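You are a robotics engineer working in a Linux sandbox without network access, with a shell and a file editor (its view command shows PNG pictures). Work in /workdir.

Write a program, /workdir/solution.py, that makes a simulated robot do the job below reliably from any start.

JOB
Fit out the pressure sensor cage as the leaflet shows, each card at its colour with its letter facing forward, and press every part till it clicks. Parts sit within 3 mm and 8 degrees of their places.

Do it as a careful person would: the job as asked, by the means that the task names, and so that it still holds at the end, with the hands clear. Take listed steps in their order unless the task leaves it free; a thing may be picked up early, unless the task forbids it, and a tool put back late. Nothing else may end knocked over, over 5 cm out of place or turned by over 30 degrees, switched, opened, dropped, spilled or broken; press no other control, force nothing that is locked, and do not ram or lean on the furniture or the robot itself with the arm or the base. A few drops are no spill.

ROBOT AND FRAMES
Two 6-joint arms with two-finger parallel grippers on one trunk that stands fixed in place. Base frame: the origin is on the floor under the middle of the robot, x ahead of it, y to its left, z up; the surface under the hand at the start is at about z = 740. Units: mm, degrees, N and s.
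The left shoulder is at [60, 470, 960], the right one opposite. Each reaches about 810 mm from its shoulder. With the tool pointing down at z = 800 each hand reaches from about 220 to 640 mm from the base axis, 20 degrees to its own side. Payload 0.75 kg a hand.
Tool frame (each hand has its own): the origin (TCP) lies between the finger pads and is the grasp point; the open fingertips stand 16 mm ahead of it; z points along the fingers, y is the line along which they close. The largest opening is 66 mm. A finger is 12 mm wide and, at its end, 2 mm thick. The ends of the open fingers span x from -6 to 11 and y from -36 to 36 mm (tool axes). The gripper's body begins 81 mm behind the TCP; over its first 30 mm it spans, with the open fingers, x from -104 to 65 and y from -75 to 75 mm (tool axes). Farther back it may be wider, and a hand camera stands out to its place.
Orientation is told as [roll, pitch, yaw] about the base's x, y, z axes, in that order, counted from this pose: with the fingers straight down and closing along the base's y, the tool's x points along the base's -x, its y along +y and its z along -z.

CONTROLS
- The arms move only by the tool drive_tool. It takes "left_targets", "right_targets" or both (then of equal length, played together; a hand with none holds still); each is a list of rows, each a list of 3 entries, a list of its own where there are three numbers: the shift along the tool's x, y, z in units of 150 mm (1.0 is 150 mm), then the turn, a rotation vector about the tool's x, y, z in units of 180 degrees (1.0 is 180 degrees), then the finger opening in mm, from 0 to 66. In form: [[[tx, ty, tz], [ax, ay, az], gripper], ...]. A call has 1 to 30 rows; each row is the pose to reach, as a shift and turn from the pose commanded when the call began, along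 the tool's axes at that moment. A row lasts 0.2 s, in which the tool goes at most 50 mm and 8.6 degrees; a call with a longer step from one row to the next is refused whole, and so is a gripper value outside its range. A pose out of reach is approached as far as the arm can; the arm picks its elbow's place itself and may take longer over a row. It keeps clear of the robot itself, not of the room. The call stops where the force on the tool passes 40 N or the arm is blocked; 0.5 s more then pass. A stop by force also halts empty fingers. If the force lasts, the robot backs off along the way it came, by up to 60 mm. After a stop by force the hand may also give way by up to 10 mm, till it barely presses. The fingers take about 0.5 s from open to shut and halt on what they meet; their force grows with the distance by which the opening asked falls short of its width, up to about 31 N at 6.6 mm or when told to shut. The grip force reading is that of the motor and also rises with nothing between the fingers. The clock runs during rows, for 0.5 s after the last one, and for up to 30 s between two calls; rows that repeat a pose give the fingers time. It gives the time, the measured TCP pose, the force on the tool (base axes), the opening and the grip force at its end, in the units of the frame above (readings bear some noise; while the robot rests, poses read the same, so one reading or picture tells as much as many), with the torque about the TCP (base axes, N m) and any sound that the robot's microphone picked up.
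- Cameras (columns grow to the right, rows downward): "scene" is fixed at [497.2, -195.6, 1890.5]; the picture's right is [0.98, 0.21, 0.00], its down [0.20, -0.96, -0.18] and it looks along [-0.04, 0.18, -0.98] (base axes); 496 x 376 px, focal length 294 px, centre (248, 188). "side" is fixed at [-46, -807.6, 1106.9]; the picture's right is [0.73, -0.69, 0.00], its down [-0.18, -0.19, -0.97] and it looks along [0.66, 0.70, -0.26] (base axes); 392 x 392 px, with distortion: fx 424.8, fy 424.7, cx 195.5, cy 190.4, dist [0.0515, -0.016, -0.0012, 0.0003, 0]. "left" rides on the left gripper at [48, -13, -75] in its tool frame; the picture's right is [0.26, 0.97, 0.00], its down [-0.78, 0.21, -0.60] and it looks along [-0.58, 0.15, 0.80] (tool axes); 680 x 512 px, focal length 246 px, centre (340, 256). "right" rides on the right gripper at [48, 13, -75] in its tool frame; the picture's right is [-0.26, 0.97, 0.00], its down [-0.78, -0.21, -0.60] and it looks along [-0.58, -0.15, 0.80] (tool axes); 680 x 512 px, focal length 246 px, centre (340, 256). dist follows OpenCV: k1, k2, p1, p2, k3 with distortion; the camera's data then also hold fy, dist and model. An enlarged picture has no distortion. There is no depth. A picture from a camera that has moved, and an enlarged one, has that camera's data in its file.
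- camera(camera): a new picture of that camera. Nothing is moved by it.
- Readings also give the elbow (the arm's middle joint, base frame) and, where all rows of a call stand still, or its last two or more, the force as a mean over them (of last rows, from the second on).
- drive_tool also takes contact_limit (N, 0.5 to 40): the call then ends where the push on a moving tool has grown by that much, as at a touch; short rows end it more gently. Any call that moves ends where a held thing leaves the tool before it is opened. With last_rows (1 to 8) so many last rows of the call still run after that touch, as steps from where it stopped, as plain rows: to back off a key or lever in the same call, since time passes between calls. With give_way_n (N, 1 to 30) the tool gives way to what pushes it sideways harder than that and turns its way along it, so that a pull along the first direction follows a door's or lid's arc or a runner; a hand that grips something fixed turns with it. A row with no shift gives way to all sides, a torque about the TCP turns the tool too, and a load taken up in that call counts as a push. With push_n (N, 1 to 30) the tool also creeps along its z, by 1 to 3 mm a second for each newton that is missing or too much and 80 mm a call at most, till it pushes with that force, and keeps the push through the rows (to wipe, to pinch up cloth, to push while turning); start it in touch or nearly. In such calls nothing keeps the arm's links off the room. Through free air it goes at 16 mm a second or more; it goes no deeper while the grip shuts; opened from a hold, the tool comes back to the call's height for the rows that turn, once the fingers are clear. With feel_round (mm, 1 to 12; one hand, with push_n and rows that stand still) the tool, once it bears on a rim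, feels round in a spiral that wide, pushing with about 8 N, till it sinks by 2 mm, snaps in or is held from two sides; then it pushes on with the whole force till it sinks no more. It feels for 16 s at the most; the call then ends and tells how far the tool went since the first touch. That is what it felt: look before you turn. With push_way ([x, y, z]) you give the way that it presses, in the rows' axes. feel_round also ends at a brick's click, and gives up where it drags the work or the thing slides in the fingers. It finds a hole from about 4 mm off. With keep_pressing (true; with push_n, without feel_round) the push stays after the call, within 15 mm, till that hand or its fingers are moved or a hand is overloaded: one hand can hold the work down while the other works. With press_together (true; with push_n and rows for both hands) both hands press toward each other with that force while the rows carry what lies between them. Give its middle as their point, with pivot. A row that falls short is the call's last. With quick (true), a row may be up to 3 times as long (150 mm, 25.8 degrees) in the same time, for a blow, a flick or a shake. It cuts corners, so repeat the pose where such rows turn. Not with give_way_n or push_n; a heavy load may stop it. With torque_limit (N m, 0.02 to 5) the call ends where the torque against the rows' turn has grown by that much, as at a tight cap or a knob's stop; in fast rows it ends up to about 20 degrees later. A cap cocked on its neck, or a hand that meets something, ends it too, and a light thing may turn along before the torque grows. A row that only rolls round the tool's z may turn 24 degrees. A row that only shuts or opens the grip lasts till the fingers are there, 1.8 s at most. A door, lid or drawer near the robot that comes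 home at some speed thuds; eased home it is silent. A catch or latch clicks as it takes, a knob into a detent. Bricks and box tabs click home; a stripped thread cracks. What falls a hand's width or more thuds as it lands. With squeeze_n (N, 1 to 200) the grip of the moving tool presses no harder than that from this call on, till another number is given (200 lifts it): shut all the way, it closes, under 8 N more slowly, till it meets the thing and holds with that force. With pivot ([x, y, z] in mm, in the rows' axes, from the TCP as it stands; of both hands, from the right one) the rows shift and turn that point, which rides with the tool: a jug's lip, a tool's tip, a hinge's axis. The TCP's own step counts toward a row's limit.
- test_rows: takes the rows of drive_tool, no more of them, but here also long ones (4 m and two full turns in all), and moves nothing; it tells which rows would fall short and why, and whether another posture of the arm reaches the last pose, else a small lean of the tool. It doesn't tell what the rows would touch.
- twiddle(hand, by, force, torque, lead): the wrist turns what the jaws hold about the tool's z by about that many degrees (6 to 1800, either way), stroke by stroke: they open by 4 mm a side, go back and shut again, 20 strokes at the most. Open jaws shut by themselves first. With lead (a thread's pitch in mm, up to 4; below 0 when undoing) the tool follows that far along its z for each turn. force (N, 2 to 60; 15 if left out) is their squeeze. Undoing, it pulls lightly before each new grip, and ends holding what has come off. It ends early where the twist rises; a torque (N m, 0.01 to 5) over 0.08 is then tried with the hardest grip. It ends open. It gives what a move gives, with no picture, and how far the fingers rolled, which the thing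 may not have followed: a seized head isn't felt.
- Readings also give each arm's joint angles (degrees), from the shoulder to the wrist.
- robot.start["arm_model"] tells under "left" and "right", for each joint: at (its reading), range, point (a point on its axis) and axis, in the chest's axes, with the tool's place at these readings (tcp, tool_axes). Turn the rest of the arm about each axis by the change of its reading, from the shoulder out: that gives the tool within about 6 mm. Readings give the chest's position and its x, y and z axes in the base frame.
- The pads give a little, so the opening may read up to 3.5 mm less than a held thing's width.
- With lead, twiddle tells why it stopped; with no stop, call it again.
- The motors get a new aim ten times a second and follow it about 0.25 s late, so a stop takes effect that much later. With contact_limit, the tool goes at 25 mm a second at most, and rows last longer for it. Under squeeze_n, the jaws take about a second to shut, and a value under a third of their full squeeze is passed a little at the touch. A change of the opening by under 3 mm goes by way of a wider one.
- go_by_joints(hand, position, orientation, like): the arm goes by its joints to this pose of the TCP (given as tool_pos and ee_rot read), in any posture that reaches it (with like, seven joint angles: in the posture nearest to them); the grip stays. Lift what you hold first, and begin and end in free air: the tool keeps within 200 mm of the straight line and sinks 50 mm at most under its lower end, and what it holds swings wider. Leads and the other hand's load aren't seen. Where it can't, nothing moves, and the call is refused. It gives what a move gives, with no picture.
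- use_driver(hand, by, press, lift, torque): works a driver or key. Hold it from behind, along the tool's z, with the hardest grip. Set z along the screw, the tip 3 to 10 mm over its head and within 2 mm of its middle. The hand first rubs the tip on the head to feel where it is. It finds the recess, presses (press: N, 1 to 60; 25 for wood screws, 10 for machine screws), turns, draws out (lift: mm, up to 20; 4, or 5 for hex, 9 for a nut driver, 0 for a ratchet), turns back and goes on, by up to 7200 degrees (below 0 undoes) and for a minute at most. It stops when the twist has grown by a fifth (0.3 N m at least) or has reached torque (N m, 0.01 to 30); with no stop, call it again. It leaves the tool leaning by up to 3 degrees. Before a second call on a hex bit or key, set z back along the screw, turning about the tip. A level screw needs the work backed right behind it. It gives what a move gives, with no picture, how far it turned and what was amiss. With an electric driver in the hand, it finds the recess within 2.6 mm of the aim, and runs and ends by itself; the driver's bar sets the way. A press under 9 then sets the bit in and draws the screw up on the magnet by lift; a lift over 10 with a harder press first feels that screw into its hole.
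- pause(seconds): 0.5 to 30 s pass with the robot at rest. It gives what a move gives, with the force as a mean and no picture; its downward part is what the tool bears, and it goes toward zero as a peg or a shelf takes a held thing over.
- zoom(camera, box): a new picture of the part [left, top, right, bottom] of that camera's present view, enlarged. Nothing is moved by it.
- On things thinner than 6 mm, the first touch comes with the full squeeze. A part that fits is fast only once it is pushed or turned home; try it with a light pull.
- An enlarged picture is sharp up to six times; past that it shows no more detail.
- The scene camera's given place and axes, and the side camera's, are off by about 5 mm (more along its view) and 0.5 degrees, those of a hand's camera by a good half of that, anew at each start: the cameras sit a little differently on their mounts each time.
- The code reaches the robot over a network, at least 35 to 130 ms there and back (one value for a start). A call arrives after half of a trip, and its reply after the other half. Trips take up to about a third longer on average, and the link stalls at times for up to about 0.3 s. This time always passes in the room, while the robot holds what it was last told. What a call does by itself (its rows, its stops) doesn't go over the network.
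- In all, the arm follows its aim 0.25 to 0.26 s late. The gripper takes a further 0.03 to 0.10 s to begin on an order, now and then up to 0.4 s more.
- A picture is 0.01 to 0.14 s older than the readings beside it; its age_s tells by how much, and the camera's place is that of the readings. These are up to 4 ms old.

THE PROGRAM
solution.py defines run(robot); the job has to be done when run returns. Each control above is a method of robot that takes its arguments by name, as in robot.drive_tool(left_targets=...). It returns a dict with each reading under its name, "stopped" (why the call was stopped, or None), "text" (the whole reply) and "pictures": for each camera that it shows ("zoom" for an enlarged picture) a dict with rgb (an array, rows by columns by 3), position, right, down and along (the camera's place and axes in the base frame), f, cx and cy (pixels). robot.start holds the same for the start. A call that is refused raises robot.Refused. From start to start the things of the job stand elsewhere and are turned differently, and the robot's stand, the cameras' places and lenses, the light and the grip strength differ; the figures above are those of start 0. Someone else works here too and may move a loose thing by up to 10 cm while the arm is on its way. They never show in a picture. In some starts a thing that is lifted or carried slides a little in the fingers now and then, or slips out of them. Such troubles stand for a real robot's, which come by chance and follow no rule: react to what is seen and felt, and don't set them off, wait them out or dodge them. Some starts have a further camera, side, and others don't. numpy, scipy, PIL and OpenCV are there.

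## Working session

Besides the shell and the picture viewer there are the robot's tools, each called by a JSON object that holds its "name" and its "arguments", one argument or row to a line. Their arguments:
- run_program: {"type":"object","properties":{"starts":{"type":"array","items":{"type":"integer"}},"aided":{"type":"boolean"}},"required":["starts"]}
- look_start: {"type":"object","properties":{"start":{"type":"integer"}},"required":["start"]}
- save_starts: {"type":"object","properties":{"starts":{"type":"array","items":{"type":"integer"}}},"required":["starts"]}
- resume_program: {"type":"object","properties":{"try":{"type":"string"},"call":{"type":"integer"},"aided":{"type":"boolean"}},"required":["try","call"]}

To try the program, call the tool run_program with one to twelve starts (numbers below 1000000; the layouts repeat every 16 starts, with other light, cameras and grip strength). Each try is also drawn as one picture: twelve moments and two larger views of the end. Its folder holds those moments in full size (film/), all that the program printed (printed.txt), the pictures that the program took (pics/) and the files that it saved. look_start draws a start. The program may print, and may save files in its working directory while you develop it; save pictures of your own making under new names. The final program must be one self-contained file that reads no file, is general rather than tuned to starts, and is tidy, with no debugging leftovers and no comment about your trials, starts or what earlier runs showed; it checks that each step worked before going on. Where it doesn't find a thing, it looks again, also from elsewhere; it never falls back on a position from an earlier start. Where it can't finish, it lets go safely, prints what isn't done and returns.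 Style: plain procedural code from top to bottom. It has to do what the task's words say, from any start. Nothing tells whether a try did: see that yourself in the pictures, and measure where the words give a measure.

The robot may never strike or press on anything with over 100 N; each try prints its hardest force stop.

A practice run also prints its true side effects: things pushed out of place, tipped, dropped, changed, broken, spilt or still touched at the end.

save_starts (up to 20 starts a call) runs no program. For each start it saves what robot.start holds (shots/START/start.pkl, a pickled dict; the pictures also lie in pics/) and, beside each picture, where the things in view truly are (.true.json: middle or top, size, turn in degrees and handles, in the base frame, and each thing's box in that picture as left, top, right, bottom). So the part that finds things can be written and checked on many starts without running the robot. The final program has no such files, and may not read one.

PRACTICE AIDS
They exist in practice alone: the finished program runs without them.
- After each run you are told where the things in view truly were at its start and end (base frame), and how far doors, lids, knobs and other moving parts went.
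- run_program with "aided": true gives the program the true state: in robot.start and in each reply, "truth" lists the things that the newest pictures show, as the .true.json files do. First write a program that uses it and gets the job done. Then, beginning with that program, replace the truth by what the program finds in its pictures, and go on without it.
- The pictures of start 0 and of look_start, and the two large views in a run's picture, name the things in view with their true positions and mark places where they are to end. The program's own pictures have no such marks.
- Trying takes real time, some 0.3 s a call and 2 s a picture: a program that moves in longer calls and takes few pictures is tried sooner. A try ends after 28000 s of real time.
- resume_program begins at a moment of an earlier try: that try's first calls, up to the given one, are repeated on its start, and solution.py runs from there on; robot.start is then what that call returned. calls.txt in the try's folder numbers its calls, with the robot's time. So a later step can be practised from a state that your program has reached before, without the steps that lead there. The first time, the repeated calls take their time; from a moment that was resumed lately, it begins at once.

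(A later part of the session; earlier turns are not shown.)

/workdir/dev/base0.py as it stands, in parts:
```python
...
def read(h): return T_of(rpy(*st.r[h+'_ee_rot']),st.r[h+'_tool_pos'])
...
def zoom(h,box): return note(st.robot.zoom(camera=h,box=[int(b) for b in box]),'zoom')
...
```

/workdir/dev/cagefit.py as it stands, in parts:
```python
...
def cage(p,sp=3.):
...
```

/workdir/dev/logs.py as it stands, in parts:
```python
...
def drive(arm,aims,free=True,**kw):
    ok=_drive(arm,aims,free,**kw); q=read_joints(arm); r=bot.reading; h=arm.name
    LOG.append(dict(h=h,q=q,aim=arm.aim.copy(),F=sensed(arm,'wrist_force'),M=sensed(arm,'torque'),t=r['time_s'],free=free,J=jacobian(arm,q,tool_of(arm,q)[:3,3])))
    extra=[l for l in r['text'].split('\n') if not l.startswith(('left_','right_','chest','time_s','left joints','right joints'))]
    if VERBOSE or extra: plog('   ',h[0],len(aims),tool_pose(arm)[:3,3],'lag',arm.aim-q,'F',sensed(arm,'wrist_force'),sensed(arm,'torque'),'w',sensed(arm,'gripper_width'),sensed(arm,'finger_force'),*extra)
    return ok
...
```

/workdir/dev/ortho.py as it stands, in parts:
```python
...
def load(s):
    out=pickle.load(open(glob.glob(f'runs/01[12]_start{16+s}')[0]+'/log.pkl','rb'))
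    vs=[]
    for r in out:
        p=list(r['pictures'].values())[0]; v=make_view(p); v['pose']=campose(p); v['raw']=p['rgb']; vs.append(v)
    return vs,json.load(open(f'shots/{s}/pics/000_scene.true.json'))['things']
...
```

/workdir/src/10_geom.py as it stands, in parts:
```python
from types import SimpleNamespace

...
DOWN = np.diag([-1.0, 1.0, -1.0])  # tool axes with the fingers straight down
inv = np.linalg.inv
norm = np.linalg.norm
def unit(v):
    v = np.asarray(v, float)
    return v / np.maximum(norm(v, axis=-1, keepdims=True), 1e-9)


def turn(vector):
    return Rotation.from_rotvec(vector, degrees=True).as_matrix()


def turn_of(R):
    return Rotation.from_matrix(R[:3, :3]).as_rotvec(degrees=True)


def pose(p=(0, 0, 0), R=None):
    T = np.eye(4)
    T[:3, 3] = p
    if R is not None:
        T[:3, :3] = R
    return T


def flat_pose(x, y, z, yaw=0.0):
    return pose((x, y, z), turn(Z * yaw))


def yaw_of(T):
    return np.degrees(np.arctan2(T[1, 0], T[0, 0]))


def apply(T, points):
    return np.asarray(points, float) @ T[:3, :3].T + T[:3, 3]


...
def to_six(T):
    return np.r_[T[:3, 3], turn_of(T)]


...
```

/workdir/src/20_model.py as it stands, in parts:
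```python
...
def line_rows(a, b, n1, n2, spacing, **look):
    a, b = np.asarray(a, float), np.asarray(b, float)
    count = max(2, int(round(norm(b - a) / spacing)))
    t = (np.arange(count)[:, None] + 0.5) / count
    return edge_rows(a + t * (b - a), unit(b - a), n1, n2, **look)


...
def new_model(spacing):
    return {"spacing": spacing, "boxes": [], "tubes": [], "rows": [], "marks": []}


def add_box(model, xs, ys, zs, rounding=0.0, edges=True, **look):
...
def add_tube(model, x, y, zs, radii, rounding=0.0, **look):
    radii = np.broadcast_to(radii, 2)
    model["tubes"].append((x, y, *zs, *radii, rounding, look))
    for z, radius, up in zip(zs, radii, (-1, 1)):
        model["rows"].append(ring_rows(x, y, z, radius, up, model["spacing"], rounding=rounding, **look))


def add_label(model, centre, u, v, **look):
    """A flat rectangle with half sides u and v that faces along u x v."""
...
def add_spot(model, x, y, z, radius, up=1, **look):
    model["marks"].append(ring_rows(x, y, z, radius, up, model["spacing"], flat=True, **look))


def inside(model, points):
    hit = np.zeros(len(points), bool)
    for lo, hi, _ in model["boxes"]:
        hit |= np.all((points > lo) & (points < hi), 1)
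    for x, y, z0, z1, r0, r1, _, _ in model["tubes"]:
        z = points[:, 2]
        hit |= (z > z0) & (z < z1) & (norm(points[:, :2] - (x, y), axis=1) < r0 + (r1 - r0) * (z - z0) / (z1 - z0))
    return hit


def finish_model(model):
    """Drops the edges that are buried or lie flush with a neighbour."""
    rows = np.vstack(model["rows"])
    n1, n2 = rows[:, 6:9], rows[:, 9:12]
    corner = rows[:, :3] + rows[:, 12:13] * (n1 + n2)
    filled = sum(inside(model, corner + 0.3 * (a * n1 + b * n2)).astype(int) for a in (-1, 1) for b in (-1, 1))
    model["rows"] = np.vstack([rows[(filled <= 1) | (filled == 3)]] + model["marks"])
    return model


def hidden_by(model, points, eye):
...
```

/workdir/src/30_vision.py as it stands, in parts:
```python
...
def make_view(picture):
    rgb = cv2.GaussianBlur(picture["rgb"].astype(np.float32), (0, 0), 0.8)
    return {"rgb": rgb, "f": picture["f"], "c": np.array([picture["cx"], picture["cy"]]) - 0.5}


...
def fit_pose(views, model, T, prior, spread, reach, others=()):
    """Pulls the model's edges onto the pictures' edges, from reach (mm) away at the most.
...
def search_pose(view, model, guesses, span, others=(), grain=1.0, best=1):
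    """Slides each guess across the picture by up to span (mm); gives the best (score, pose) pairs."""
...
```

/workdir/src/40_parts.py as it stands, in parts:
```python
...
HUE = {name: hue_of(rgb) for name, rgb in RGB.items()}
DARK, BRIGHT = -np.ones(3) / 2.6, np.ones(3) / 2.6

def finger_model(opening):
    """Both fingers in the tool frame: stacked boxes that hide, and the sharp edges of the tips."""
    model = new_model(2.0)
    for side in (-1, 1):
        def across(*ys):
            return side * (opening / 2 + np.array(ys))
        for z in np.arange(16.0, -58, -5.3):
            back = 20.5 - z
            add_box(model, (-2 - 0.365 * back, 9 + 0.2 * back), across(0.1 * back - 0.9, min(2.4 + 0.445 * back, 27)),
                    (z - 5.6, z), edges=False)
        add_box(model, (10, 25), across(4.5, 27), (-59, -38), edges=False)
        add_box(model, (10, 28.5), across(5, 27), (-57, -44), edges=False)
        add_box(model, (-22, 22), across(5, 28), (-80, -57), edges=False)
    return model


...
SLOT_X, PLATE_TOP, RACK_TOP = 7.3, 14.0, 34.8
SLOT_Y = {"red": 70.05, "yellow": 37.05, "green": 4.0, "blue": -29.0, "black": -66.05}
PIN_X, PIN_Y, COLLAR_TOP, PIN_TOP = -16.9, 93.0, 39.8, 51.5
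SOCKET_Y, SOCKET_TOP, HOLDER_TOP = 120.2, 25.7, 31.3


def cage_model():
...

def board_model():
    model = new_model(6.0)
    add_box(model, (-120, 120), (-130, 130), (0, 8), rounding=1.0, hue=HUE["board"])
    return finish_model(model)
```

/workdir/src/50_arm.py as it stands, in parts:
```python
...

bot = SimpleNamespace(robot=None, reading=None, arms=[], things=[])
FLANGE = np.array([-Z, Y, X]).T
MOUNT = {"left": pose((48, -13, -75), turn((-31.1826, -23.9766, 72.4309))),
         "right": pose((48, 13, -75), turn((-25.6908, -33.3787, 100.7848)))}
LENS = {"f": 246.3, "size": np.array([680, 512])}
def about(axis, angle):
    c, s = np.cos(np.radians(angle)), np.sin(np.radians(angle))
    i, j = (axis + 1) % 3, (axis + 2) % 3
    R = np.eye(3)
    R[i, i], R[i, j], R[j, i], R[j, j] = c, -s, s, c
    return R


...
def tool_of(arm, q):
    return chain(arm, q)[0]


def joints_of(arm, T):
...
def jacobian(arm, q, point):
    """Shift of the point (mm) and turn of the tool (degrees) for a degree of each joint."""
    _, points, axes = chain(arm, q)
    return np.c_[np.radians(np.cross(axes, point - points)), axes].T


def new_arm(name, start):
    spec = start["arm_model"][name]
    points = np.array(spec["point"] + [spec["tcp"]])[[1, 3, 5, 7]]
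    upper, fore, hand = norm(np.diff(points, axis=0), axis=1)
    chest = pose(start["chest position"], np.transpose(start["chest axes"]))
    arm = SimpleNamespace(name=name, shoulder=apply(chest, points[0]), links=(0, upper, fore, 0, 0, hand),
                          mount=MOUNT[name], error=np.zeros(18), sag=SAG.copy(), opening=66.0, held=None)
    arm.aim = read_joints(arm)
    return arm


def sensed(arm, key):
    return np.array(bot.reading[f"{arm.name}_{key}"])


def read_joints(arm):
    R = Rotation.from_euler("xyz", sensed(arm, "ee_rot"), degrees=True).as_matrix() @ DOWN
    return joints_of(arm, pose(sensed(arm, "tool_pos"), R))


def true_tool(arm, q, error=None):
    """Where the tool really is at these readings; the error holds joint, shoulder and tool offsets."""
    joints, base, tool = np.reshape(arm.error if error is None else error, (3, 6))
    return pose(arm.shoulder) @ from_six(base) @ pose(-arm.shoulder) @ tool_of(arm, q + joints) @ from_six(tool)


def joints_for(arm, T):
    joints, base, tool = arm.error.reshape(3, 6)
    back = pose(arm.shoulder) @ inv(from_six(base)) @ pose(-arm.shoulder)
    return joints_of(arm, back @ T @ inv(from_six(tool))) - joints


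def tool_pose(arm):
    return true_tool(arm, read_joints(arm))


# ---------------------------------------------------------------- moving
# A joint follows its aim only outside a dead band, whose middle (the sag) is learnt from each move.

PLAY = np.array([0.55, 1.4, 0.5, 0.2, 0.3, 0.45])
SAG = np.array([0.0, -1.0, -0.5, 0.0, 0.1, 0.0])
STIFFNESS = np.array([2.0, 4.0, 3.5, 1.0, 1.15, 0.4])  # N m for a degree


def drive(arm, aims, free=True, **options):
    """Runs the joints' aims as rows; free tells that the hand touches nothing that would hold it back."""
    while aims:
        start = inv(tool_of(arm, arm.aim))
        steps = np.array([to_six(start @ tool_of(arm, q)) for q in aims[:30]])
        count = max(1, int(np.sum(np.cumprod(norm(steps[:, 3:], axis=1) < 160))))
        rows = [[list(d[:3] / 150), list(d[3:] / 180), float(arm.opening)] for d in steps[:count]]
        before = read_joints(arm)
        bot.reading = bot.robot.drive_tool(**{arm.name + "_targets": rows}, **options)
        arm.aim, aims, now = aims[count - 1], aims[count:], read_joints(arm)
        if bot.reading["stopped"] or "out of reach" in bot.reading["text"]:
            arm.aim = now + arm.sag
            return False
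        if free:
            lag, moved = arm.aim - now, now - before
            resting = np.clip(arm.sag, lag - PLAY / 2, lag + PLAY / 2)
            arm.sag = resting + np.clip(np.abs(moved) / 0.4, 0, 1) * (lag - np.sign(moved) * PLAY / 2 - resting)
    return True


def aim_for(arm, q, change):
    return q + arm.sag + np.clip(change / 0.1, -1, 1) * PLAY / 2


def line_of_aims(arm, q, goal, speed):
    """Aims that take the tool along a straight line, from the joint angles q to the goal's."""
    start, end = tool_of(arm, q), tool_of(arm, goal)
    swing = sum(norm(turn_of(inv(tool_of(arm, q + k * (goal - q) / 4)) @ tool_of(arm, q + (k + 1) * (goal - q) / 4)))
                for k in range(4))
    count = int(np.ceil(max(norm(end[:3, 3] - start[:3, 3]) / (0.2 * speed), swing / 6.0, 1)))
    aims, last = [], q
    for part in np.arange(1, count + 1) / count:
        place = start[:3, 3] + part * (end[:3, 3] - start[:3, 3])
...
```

View /workdir/dev/m.png

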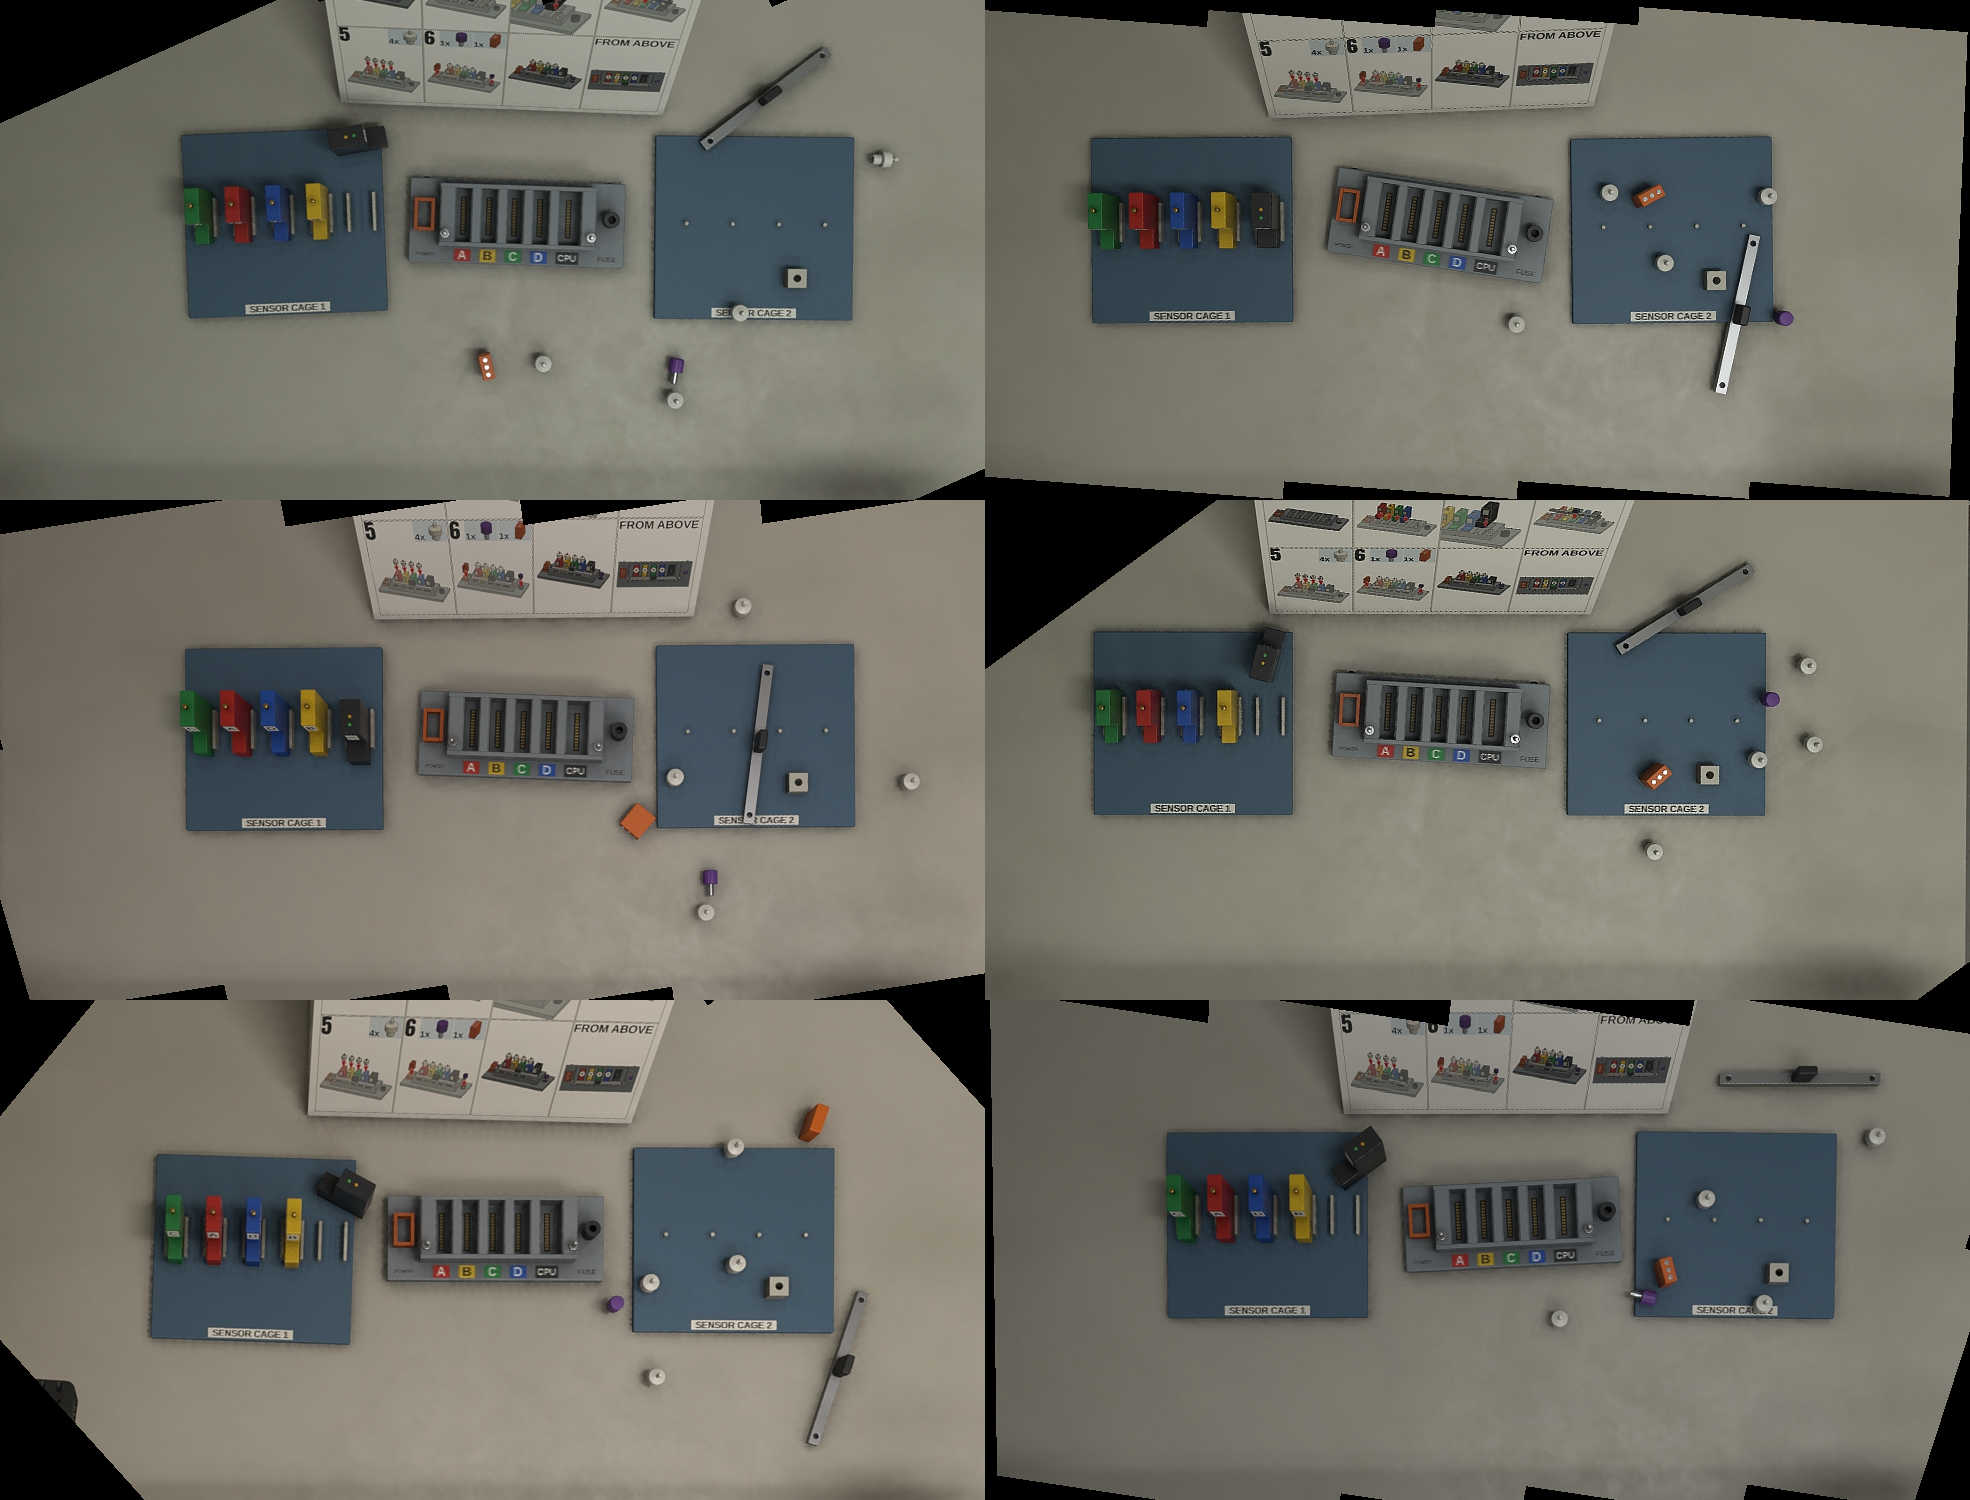

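View /workdir/dev/m2.png

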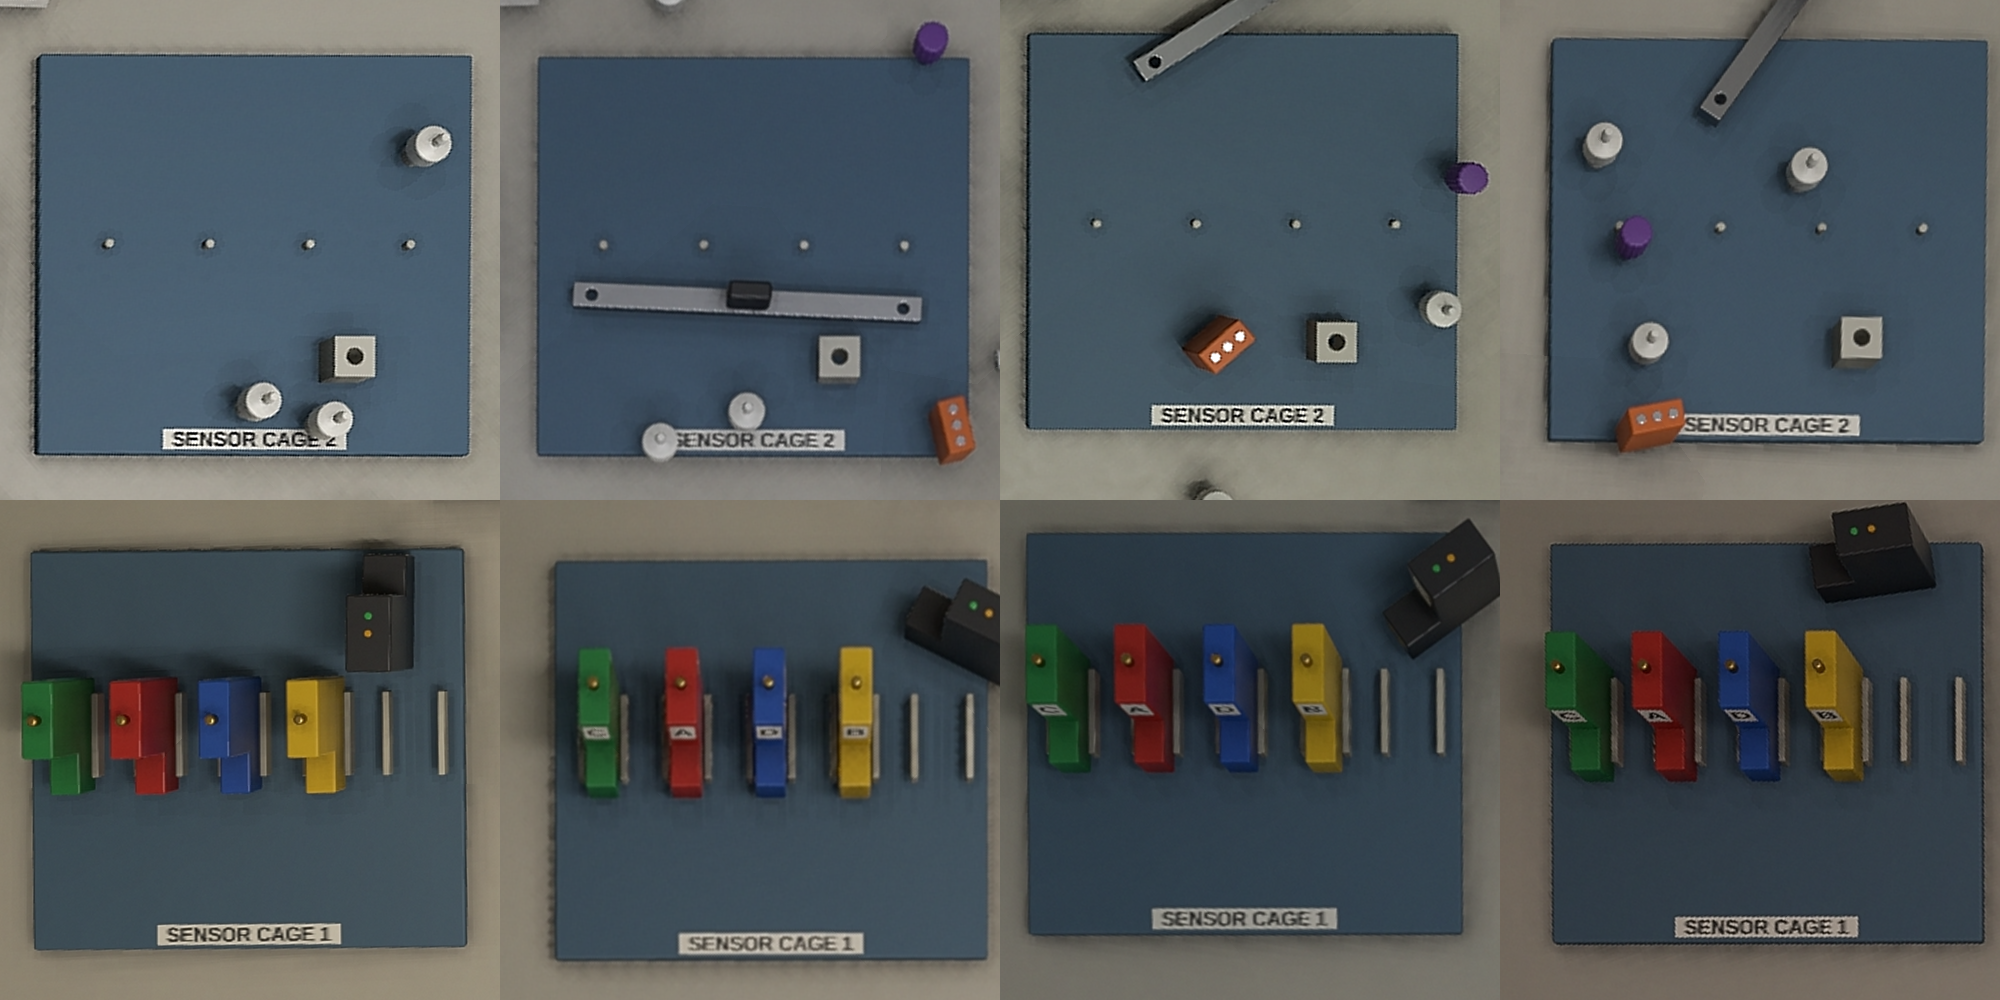

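```bash
cd /workdir; python - <<'E'
s=open('src/40_parts.py').read()
i=s.index('def board_model')
s=s[:i]+'''def board_model(side):
    """The left board (side 1) has rails for the cards, the right one pegs and a block."""
    model = new_model(5.0)
    add_box(model, (-120, 120), (-130, 130), (0, BOARD_TOP), rounding=1.0, hue=HUE["board"])
    add_label(model, (-110.5, 0, BOARD_TOP + 0.1), 6.2 * X, 55 * Y, weight=0.5)
    if side > 0:
        for y in (113, 87, 63, 37, 13, -13, -37, -63, -85, -119):
            add_box(model, (-14, 34), (y - 2, y + 2), (BOARD_TOP, 20), edges=False)
    else:
        add_box(model, (-77, -53), (-67, -43), (BOARD_TOP, 26), edges=False)
        for y in (90, 30, -30, -90):
            add_box(model, (2.5, 7.5), (y - 2.5, y + 2.5), (BOARD_TOP, 15), edges=False)
    return finish_model(model)


# The parts' frames: at the middle of the foot, with the axes that they have in the cage.


def card_model(colour):
    model = new_model(2.0)
    half, look = (13, {"hue": DARK, "rounding": 2.2}) if colour == "black" else (9, {"hue": HUE[colour], "rounding": 1.7})
    add_box(model, (-34, 34), (-half, half), (0, 26), **look)
    add_box(model, (-10, 34), (-half, half), (18, CARD_TOP), **look)
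    add_label(model, (-10.1, 0, 51), 10 * Z, 7 * Y, hue=BRIGHT)
    if colour == "black":
        add_spot(model, 2, 0, CARD_TOP + 0.3, 2, hue=HUE["green"])
        add_spot(model, 12, 0, CARD_TOP + 0.3, 2, hue=HUE["orange"])
    else:
        add_tube(model, NIPPLE_X, 0, (CARD_TOP, CARD_TOP + 8), 3, rounding=0.7)
    return finish_model(model)


def bar_model():
    model = new_model(3.0)
    add_box(model, (-7, 7), (-104, 104), (0, 8.2))
    add_box(model, (-5.8, 5.8), (-12.7, 12.7), (7.2, 33.5), rounding=2.3, hue=DARK, weight=2.0)
    for side in (-1, 1):
        add_spot(model, 0, side * PIN_Y, 8.25, 3.65)
    return finish_model(model)


def filter_model():
    model = new_model(1.2)
    add_tube(model, 0, 0, (0, 12), 6.5)
    add_tube(model, 0, 0, (12, 21), 10.5, rounding=0.6)
    add_tube(model, 0, 0, (21, 26), 2.8, weight=0.6)
    add_tube(model, 0, 0, (26, 33.5), (3.55, 2.3), weight=0.6)
    return finish_model(model)


def terminal_model():
    model = new_model(1.5)
    add_box(model, (-16, 16), (-8, 8), (0, 35.7), rounding=1.6, hue=HUE["orange"])
    for x in (-9.5, 0, 9.5):
        add_spot(model, x, 0, 36.15, 3, hue=-HUE["orange"])
    return finish_model(model)


def fuse_model():
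    model = new_model(1.2)
    add_tube(model, 0, 0, (0, 16), 4)
    add_tube(model, 0, 0, (16, 34), 9.5, rounding=1.5, hue=HUE["purple"])
    return finish_model(model)


def tip_model():
    """The outlines of the wide open fingers' tips, as the hand's camera sees them."""
    model = new_model(1.5)
    front, edge, rear = np.array([(8.52, 33, 15.39), (8.32, 34.79, 15.39), (-1.33, 32.83, 14.96)])
    heel, knuckle, middle = np.array([(-23.19, 38.96, -45), (15.83, 51.58, -22.4), (0, 41, -12)])
    for side in (-1, 1):
        for a, b in ((front, rear), (rear, heel), (edge, knuckle), (edge, front)):
            a, b, inner = np.array([a, b, middle]) * (1, side, 1)
            face = unit(np.array([48, 0, -75]) - a)
            out = unit(np.cross(b - a, face))
            out *= np.sign(out @ (a - inner))
            model["rows"].append(line_rows(a, b, face, 1e-3 * out, np.sqrt(norm(b - a) / 3), hue=DARK))
    return finish_model(model)


def new_thing(name, model, **more):
    return SimpleNamespace(**{"name": name, "model": model, "pose": None, "seated": False, "turns": [0], **more})


def new_part(name, model, seat, depth, grips, rests, turns=(0,)):
    """A part goes depth mm into its seat (cage frame) and looks the same after each of its turns.

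    A grip is the point between the pads, the closing axis, the width and a cost.
    A rest is a turn from upright in which the part can lie.
    """
    rests = [pose(R=turn(v)) for v in [0 * Z] + rests]
    rests = [pose(-Z * apply(T, model["rows"][:, :3])[:, 2].min()) @ T for T in rests]
    return new_thing(name, model, seat=flat_pose(*seat), depth=depth, grips=grips, rests=rests, turns=list(turns))


def new_parts():
    """The parts in the leaflet's order."""
    parts, round_part = [], range(0, 360, 15)
    for colour, y in SLOT_Y.items():
        grips = [((12, 0, 54), Y, 26 if colour == "black" else 18, 0), ((12, 0, 54), X, 44, 12)]
        parts.append(new_part(colour + " card", card_model(colour), (SLOT_X, y, PLATE_TOP), RACK_TOP - PLATE_TOP,
                              grips, [90 * X, -90 * X, 90 * Y]))
    grips = [((0, 0, 23), Y, 25.4, 0), ((0, 0, 23), X, 11.6, 6)]
    parts.append(new_part("lock bar", bar_model(), (PIN_X, 0, COLLAR_TOP), PIN_TOP - COLLAR_TOP, grips, [92 * Y], (0, 180)))
    for colour in list(SLOT_Y)[:4]:
        seat = SLOT_X + NIPPLE_X, SLOT_Y[colour], PLATE_TOP + CARD_TOP
        parts.append(new_part(f"filter of the {colour} card", filter_model(), seat, 8, [((0, 0, 16.5), Y, 21, 0)],
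                              [90 * Y], round_part))
    grips = [((0, 0, 26), Y, 16, 0), ((0, 0, 26), X, 32, 3)]
    parts.append(new_part("terminal block", terminal_model(), (SLOT_X, SOCKET_Y, PLATE_TOP), SOCKET_TOP - PLATE_TOP,
                          grips, [90 * X, 90 * Y, 180 * X], (0, 180)))
    parts.append(new_part("fuse carrier", fuse_model(), (SLOT_X, -SOCKET_Y, HOLDER_TOP - 16), 16,
                          [((0, 0, 26), Y, 19, 0)], [90 * Y, 180 * Y], round_part))
    return parts
'''
s=s.replace('SOCKET_Y, SOCKET_TOP, HOLDER_TOP = 120.2, 25.7, 31.3\n','SOCKET_Y, SOCKET_TOP, HOLDER_TOP = 120.2, 25.7, 31.3\nCARD_TOP, NIPPLE_X, BOARD_TOP = 66.0, 12.0, 8.0\n')
open('src/40_parts.py','w').write(s)

s=open('src/20_model.py').read()
i=s.index('def inside'); j=s.index('def finish_model')
s=s[:i]+'''def distances(model, points):
    """How far each point is from the model's solids (below 0 inside them)."""
    nearest = np.full(len(points), np.inf)
    excesses = [np.maximum(lo - points, points - hi) for lo, hi, _ in model["boxes"]]
    for x, y, z0, z1, r0, r1, _, _ in model["tubes"]:
        z = points[:, 2]
        radial = norm(points[:, :2] - (x, y), axis=1) - np.interp(z, (z0, z1), (r0, r1))
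        excesses.append(np.c_[radial, np.maximum(z0 - z, z - z1)])
    for excess in excesses:
        nearest = np.minimum(nearest, norm(np.maximum(excess, 0), axis=1) + np.minimum(excess.max(1), 0))
    return nearest


'''+s[j:]
s=s.replace('sum(inside(model, corner + 0.3 * (a * n1 + b * n2)).astype(int) for','sum(distances(model, corner + 0.3 * (a * n1 + b * n2)) < 0 for')
s=s.replace('''    model["rows"] = np.vstack([rows[(filled <= 1) | (filled == 3)]] + model["marks"])
''','''    model["rows"] = np.vstack([rows[(filled <= 1) | (filled == 3)]] + model["marks"])
    model["corners"] = corner
    model["bounds"] = np.array([corner.min(0), corner.max(0)])
''')
open('src/20_model.py','w').write(s)
s=open('src/40_parts.py').read()
s=s.replace('''apply(T, model["rows"][:, :3])[:, 2].min()''','''apply(T, model["corners"])[:, 2].min()''')
open('src/40_parts.py','w').write(s)

s=open('src/50_arm.py').read()
i=s.index('# ---------------------------------------------------------------- moving')
s=s[:i]+'''# ---------------------------------------------------------------- moving
# A joint's aim leads the joint by its sag, which is learnt, and by the slack taken up in its dead band.

PLAY = np.array([0.24, 0.6, 0.2, 0.08, 0.12, 0.18])  # half of each dead band
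SAG = np.array([0.0, -0.6, -0.2, 0.0, 0.0, 0.0])
STIFFNESS = np.array([1.0, 4.0, 2.6, 1.0, 1.15, 0.2])  # N m for a degree


def drive(arm, aims, free=True, **options):
    """Runs the joints' aims as rows and tells whether all of them ran.

    With free, nothing holds the hand back, so that the sag can be read from where it ends.
    """
    path = [arm.aim]
    for aim in aims:
        step = to_six(inv(tool_of(arm, path[-1])) @ tool_of(arm, aim))
        path += list(np.linspace(path[-1], aim, 2 + int(max(norm(step[:3]) / 44, norm(step[3:]) / 7.5)))[1:])
    while len(path) > 1:
        start = inv(tool_of(arm, path[0]))
        steps = np.array([to_six(start @ tool_of(arm, q)) for q in path[1:31]])
        count = int(np.sum(np.cumprod(norm(steps[:, 3:], axis=1) < 160)))
        rows = [[list(d[:3] / 150), list(d[3:] / 180), float(arm.opening)] for d in steps[:count]]
        bot.reading = bot.robot.drive_tool(**{arm.name + "_targets": rows}, **options)
        if bot.reading["stopped"] or "out of reach" in bot.reading["text"]:
            arm.aim, arm.slack = read_joints(arm) + arm.sag, np.zeros(6)
            return False
        for change in np.diff(path[:count + 1], axis=0):
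            arm.slack = np.clip(arm.slack + change, -PLAY, PLAY)
        path = path[count:]
        arm.aim = path[0]
    if free:
        arm.sag += 0.8 * (arm.aim - read_joints(arm) - arm.slack - arm.sag)
    return True


def aim_for(arm, q, change):
    return q + arm.sag + np.clip(change / 0.08, -1, 1) * PLAY


def between(arm, q, goal, part):
    """Joint angles on the way from q to the goal, with the tool on a straight line."""
    start, end = tool_of(arm, q)[:3, 3], tool_of(arm, goal)[:3, 3]
    return joints_of(arm, pose(start + part * (end - start), tool_of(arm, q + part * (goal - q))[:3, :3]))


def move(arm, *poses, speed=190, rest=1, **options):
    """Takes the tool through the poses in straight lines (speed in mm a second)."""
    aims, q = [], read_joints(arm)
    for T in poses:
        goal = joints_for(arm, T)
        length = norm(tool_of(arm, goal)[:3, 3] - tool_of(arm, q)[:3, 3])
        count = int(max(length / (0.2 * speed), np.abs(goal - q).max() / 6.5)) + 1
        way = [q] + [between(arm, q, goal, k / count) for k in range(1, count)] + [goal]
        aims += [aim_for(arm, b, b - a) for a, b in zip(way, way[1:])]
        q = goal
    return drive(arm, aims + aims[-1:] * rest, **options)


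def nudge(arm, T, point, **options):
    """One small step toward the pose, most exact at the point (tool frame)."""
    q, now = read_joints(arm), tool_pose(arm)
    miss = np.r_[apply(T, point) - apply(now, point), turn_of(T @ inv(now))]
    weight = np.array([6, 6, 2.5, 2, 2, 3])
    J = jacobian(arm, q + arm.error[:6], apply(now, point)) * weight[:, None]
    change = np.linalg.solve(J.T @ J + np.diag([3, 3, 3, 1, 1, 1]), J.T @ (miss * weight))
    return drive(arm, [aim_for(arm, q + change, change)], **options)


def miss_of(arm, T, point):
    return apply(tool_pose(arm), point) - apply(T, point)


def settle(arm, T, point, across, height=1.5, tries=6):
    """Nudges till the point is within so many mm of where the pose puts it, across and in height."""
    for _ in range(tries):
        miss = miss_of(arm, T, point)
        if norm(miss[:2]) < across and abs(miss[2]) < height and norm(turn_of(T @ inv(tool_pose(arm)))) < 1.0:
            return True
        if not nudge(arm, T, point):
            break
    return False


def set_opening(arm, opening, rows=2, **options):
    arm.opening = opening
    return drive(arm, [arm.aim] * rows, free=False, **options)


def push(arm, point, force):
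    """Leans on the point (tool frame) with a force (N, base axes), each joint by its share."""
    q = read_joints(arm)
    torque = np.degrees(jacobian(arm, q, apply(tool_of(arm, q), point))[:3].T @ force) / 1000
    return drive(arm, [aim_for(arm, q + torque / STIFFNESS, torque)] * 2, free=False)
'''
s=s.replace('''sag=SAG.copy(), opening=66.0, held=None)''','''sights=[], sag=SAG.copy(), slack=np.zeros(6),
                          opening=66.0, held=None, hold=None)''')
s=s.replace('''bot = SimpleNamespace(robot=None, reading=None, arms=[], things=[])
''','''bot = SimpleNamespace()  # the robot, its last reading, its arms and the things on the table
TABLE = 740.0
''')
open('src/50_arm.py','w').write(s)
E
cat > src/55_room.py <<'E'


# ---------------------------------------------------------------- room for the hand

PLATFORM = finish_model(platform_model())
SPAN = 596.0  # the farthest that the wrist is sent from the shoulder


@lru_cache(maxsize=None)
def hand_points(opening):
    """Points on the fingers, the gripper's body and its camera, in the tool frame."""
    points = []
    for back in np.r_[0:36:3.0, 36:98:7.0]:
        for x in np.linspace(-2.5 - 0.365 * min(back, 60), 9 + 0.22 * back, 4 + int(back / 12)):
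            for y in (0.04 * back, min(2 + 0.445 * back, 28)):
                points += [(x, side * (opening / 2 + y), 16 - back) for side in (-1, 1)]
    for xs, ys, zs in (((-104, -30), (-45, 45), (-111, -81)), ((-30, 65), (-75, 75), (-111, -81)),
                       ((30, 66), (-32, 32), (-81, -66))):
        for x in np.linspace(*xs, 7):
            points += [(x, y, z) for y in np.linspace(*ys, 9) for z in zs]
    return np.array(points)


def room_for(points, ignored=()):
    """The least distance of the points from the table and from the things, up to 30 mm."""
    least = min(30.0, points[:, 2].min() - TABLE)
    solids = [(t.model, t.pose) for t in bot.things if t.pose is not None and t not in ignored]
    for model, T in solids + [(PLATFORM, np.eye(4))]:
        local = apply(inv(T), points)
        near = local[np.all((local > model["bounds"][0] - least) & (local < model["bounds"][1] + least), 1)]
        least = min(least, distances(model, near).min()) if len(near) else least
    return least


def carried_points(arm):
    """The hand's points and those of what it holds."""
    if arm.held is None:
        return hand_points(round(max(arm.opening, sensed(arm, "gripper_width"))))
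    return np.vstack([hand_points(round(float(sensed(arm, "gripper_width")))),
                      apply(arm.hold, arm.held.model["corners"][::2])])


def span_of(arm, T):
    return norm(T[:3, 3] - arm.links[5] * T[:3, 2] - arm.shoulder)


def within_reach(arm, T):
    """Pulls the pose in toward the shoulder where the arm is too short for it."""
    wrist = T[:3, 3] - arm.links[5] * T[:3, 2] - arm.shoulder
    return pose(-unit(wrist) * max(0, norm(wrist) - SPAN)) @ T


def travel(arm, T, **options):
    """Goes to the pose by the lowest arch that keeps the hand and its load clear of everything."""
    points, now = carried_points(arm), tool_pose(arm)
    ignored = [arm.held]
    lowest = [apply(end, points)[:, 2].min() for end in (now, T)]
    for level in TABLE + np.array([0, 25, 45, 65, 90, 115, 140, 170, 210]):
        ends = [pose(Z * max(0, level - low)) @ end for end, low in zip((now, T), lowest)]
        ends = [within_reach(arm, end) if level > low else end for end, low in zip(ends, lowest)]
        q, goal = (joints_for(arm, end) for end in ends)
        count = 2 + int(norm(ends[0][:3, 3] - ends[1][:3, 3]) / 18 + np.abs(goal - q).max() / 8)
        way = (true_tool(arm, between(arm, q, goal, part)) for part in np.linspace(0, 1, count))
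        if all(room_for(apply(place, points), ignored) > 16 for place in way):
            break
    return move(arm, *[end for end, low in zip(ends, lowest) if level > low], T, **options)


def park(arm):
    home = pose(arm.shoulder * (0, 1.1, 0) + (220, 0, 980), DOWN)
    if norm(tool_pose(arm)[:3, 3] - home[:3, 3]) > 40:
        travel(arm, home, rest=0)
E
cat > src/60_look.py <<'E'


# ---------------------------------------------------------------- looking with a hand

ERROR_SPREAD = np.r_[[2.0] * 6, [5] * 3, [0.5] * 3, [3] * 3, [1] * 3]
BEST_VIEW = unit((-0.27, 0, 0.96))  # from a hand's camera, just past the fingertips


def middle_of(thing, T=None):
    return apply(thing.pose if T is None else T, thing.model["bounds"].mean(0))


def zoom_on(camera, lens, points, margin):
    """An enlarged view of the points (base frame) and of margin mm round them."""
    seen = apply(inv(lens["pose"]), points)
    pixels = lens["size"] / 2 + lens["f"] * seen[:, :2] / np.maximum(seen[:, 2:], 20)
    border = margin * lens["f"] / max(np.median(seen[:, 2]), 20)
    low, high = np.clip([pixels.min(0) - border, pixels.max(0) + border], 0, lens["size"])
    half = lens["size"] * np.clip(np.max((high - low) / lens["size"]), 1 / 6, 1) / 2
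    centre = np.clip((low + high) / 2, half, lens["size"] - half)
    box = [int(round(edge)) for edge in np.r_[centre - half, centre + half]]
    reply = bot.robot.camera(camera=camera) if half[0] > 0.45 * lens["size"][0] else bot.robot.zoom(camera=camera, box=box)
    return {**make_view(reply["pictures"].get("zoom") or reply["pictures"][camera]), "pose": lens["pose"], "covers": []}


def hand_view(arm, points, margin):
    view = zoom_on(arm.name, {**LENS, "pose": tool_pose(arm) @ arm.mount}, points, margin)
    view["covers"] = [(finger_model(round(float(sensed(arm, "gripper_width")))), inv(arm.mount))]
    return view


def covers_of(view, thing, T):
    """What may hide the thing at T in the view, as models with their poses in the camera's frame."""
    size = norm(np.ptp(thing.model["bounds"], axis=0)) / 2
    near = [t for t in bot.things if t is not thing and t.pose is not None
            and distances(t.model, apply(inv(t.pose), [middle_of(thing, T)]))[0] < size + 110]
    return view["covers"] + [(t.model, inv(view["pose"]) @ t.pose) for t in near]


def spread_of(R, shifts, turns):
    """The covariance of a pose with these deviations along and about the axes that R takes it to."""
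    both = np.kron(np.eye(2), R[:3, :3])
    return both.T @ np.diag(np.r_[shifts, turns] ** 2) @ both


def fit_resting(views, thing, guesses, span, height=2.0, lean=0.7):
    """Finds a thing that rests like one of the guesses, up to span mm from it; gives the share seen and the pose."""
    camera = views[0]["pose"]
    covers = covers_of(views[0], thing, guesses[0])
    grain = np.clip(span / 25, 0.7, 2.5)
    found = search_pose(views[0], thing.model, [inv(camera) @ T for T in guesses], span, covers, grain)
    if not found:
        return 0.0, guesses[0], np.zeros((6, 6))
    T = camera @ found[0][1]
    ray = middle_of(thing, T) - camera[:3, 3]
    T = inv(camera) @ pose(ray * (middle_of(thing, guesses[0])[2] - middle_of(thing, T)[2]) / ray[2]) @ T
    spread = spread_of(guesses[0], (15, 15, height), (lean, lean, 10))
    T, information, share, count = fit_pose(views, thing.model, T, T, spread, 2.5 * grain + 1.5, covers)
    return share * min(1, count / 40), camera @ T, information


def turned(thing, T, yaws):
    """The pose turned about the upright through the thing's middle."""
    middle = middle_of(thing, T)
    return [flat_pose(*middle, yaw) @ pose(-middle) @ T for yaw in yaws]


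def measure_mount(arm, picture):
    """Finds how the camera sits on the hand from the open fingertips in its picture."""
    view, given = make_view(picture), inv(MOUNT[arm.name])
    spread = np.diag([1.5, 1.5, 2.5, 0.2, 0.2, 0.2]) ** 2
    T, _, share, _ = fit_pose([view], tip_model(), given, given, spread, 5)
    if share > 0.6:
        arm.mount = inv(T)
    return share > 0.6


def adjoint(T):
    """Takes a small shift and turn from the frame T to the frame that T is given in."""
    R = T[:3, :3]
    return np.block([[R, np.radians(np.cross(T[:3, 3], R.T).T)], [np.zeros((3, 3)), R]])


def add_sight(arm, thing, T, information):
    """Notes where a big flat thing stood in the hand's picture, and corrects the arm's error by all such notes."""
    seen = inv(tool_pose(arm)) @ T
    covariance = adjoint(seen) @ inv(information + 1e-5 * np.eye(6)) @ adjoint(seen).T + np.diag([0.6] * 3 + [0.15] * 3) ** 2
    arm.sights.append((read_joints(arm), seen, np.linalg.cholesky(inv(covariance)).T, thing.stay))
    stays = list({id(sight[3]): sight[3] for sight in arm.sights}.values())

    def residuals(x):
        places = {id(stay): place for stay, place in zip(stays, x[18:].reshape(-1, 3))}
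        misses = [x[:18] / ERROR_SPREAD] + [(places[id(stay)] - stay.place) / stay.doubt for stay in stays]
        for q, seen, whiten, stay in arm.sights:
            x0, y0, yaw = places[id(stay)]
            misses.append(whiten @ to_six(inv(true_tool(arm, q, x[:18])) @ flat_pose(x0, y0, TABLE, yaw) @ inv(seen)))
        return np.concatenate(misses)

    start = np.concatenate([arm.error] + [stay.place for stay in stays])
    arm.error = least_squares(residuals, start, loss="soft_l1", f_scale=2, x_scale="jac", max_nfev=6).x[:18]
    thing.pose = tool_pose(arm) @ seen


def new_stay(thing, doubt):
    """Begins a time in which the thing stands still, at a place known to within the doubt (mm)."""
    thing.stay = SimpleNamespace(place=np.r_[thing.pose[:2, 3], yaw_of(thing.pose)], doubt=doubt * np.array([1, 1, 0.15]))


def level(T):
    return flat_pose(*T[:2, 3], TABLE, yaw_of(T))


def sight_big(arm, thing):
    """Looks at the cage or a board from where the hand is and learns the arm's error from it."""
    sure = len(arm.sights) > 2
    view = hand_view(arm, apply(thing.pose, thing.model["corners"]), 20 if sure else 45)
    guesses = turned(thing, level(thing.pose), (0, -3, 3, -6, 6))
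    share, T, information = fit_resting([view], thing, guesses, 25 if sure else 50, *((5, 1.5) if sure else (15, 4)))
    if share > 0.6:
        add_sight(arm, thing, T, information)
    return share > 0.6


def tilted(heading, tilt, roll):
    """Tool axes: leaning by the tilt toward the heading, with the camera turned by the roll from behind."""
    return about(2, heading) @ about(1, -tilt) @ about(2, roll) @ DOWN


def heading_to(arm, point):
    return np.degrees(np.arctan2(*(point - arm.shoulder)[1::-1]))


def viewpoint(arm, point, distance, tilt, roll):
    """A tool pose whose camera has the point in good view, leaning more where the arm is too short."""
    for lean in range(tilt, 60, 5):
        R = tilted(heading_to(arm, point), lean, roll)
        T = pose(point - R @ (arm.mount[:3, 3] + distance * BEST_VIEW), R)
        if span_of(arm, T) < SPAN - 8:
            break
    return within_reach(arm, T)


def calibrate(arm, board):
    """Learns the arm's error by looking at its board and at the cage in several postures."""
    toward = np.sign(arm.shoulder[1])
    for thing, distance, tilt, roll in ((board, 370, 5, 0), (board, 330, 25, -60), (board, 330, 15, 75),
                                        (bot.cage, 300, 15, 110), (bot.cage, 270, 10, 45), (bot.cage, 300, 35, -20)):
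        travel(arm, viewpoint(arm, thing.pose[:3, 3], distance, tilt, toward * roll))
        sight_big(arm, thing)
    return len(arm.sights) >= 4
E
python - <<'E'
s=open('/workdir/src/40_parts.py').read()
s=s.replace('''def finger_model(opening):
    """Both fingers in the tool frame: stacked boxes that hide, and the sharp edges of the tips."""''','''@lru_cache(maxsize=None)
def finger_model(opening):
    """Both fingers in the tool frame, as stacked boxes that hide what lies behind them."""''')
s=s.replace('''def tip_model():''','''def platform_model():
    model = new_model(200.0)
    add_box(model, (-300, 178), (-620, 620), (700, 838))
    return finish_model(model)


def tip_model():''')
s=s.replace('''    return SimpleNamespace(**{"name": name, "model": model, "pose": None, "seated": False, "turns": [0], **more})''','''    return SimpleNamespace(**{"name": name, "model": model, "pose": None, "seated": False, "turns": [0], **more})''')
open('/workdir/src/40_parts.py','w').write(s)
s=open('/workdir/src/55_room.py').read().replace('finish_model(platform_model())','platform_model()').replace("t.pose is not None and t not in ignored]","t.pose is not None and t is not ignored]").replace("def room_for(points, ignored=()):","def room_for(points, ignored=None):").replace("    ignored = [arm.held]\n","").replace("points), ignored) > 16","points), arm.held) > 16")
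open('/workdir/src/55_room.py','w').write(s)
s=open('/workdir/src/10_geom.py').read().replace("from types import","from functools import lru_cache\nfrom types import")
open('/workdir/src/10_geom.py','w').write(s)
s=open('/workdir/src/20_model.py').read().replace('''    model["bounds"] = np.array([corner.min(0), corner.max(0)])
''','''    extremes = np.vstack([corner] + [box[:2] for box in model["boxes"]])
    model["bounds"] = np.array([extremes.min(0), extremes.max(0)])
''')
open('/workdir/src/20_model.py','w').write(s)
E
python - <<'E'
import sys; sys.path.insert(0,'dev')
from lib import *
M=pickle.load(open('dev/mounts.pkl','rb'))
for s in range(16):
    d=pickle.load(open(f'shots/{s}/start.pkl','rb')); bot.reading=d
    for h in('left','right'):
        a=new_arm(h,d); ok=measure_mount(a,d['pictures'][h]); print(ok,to_six(inv(M[s,h])@a.mount),end=' | ')
    print()
E
```

```text
True [ 0.12  0.04 -0.04  0.01 -0.08 -0.03] | True [-0.08  0.09 -0.06  0.05  0.05  0.03] | 
True [ 0.31  0.13 -0.06  0.07 -0.17  0.02] | True [-0.28  0.4  -0.19  0.23  0.13 -0.09] | 
True [ 0.55  0.29 -0.2   0.12 -0.3   0.1 ] | True [-0.52  0.25 -0.17  0.12  0.29 -0.03] | 
True [-0.02 -0.06 -0.08 -0.06  0.07  0.16] | True [-0.45 -0.09 -0.08 -0.08  0.29  0.09] | 
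True [-0.16 -0.01  0.13  0.02  0.1   0.02] | True [-0.31  0.06 -0.08  0.03  0.21  0.08] | 
True [ 0.23 -0.11 -0.01 -0.07 -0.14 -0.03] | True [-0.06 -0.06  0.17 -0.03  0.   -0.18] | 
True [ 0.13  0.19 -0.13  0.09 -0.07  0.04] | True [-0.37  0.15 -0.2   0.04  0.2  -0.07] | 
True [ 0.24  0.06  0.08  0.05 -0.13 -0.01] | True [-0.03  0.06 -0.15  0.01  0.04  0.08] | 
True [ 0.23  0.25 -0.23  0.12 -0.13  0.01] | True [-0.34  0.08 -0.08  0.03  0.22  0.11] | 
True [ 1.79 -0.94  6.69  0.01  0.04  0.02] | True [-0.21  0.09 -0.06  0.03  0.13 -0.  ] | 
True [ 0.07 -0.36  0.13 -0.22 -0.02  0.09] | True [-0.45  0.27 -0.02  0.21  0.29  0.1 ] | 
True [ 0.39  0.34 -0.11  0.21 -0.24 -0.07] | True [-0.75  0.22 -0.1   0.11  0.47  0.13] | 
True [ 0.35  0.02 -0.23 -0.07 -0.24 -0.06] | True [-0.35 -0.05 -0.03 -0.04  0.23 -0.01] | 
True [ 0.21 -0.04  0.19  0.01 -0.13 -0.08] | True [ 0.14 -0.17  0.25 -0.06 -0.07  0.01] | 
True [-0.14 -0.15  0.13 -0.09  0.05 -0.11] | True [ 0.11 -0.1   0.13 -0.05 -0.05  0.09] | 
True [ 1.7  -0.67  6.08 -0.04  0.01 -0.12] | True [-0.24  0.38 -0.14  0.25  0.17  0.1 ] | 
```

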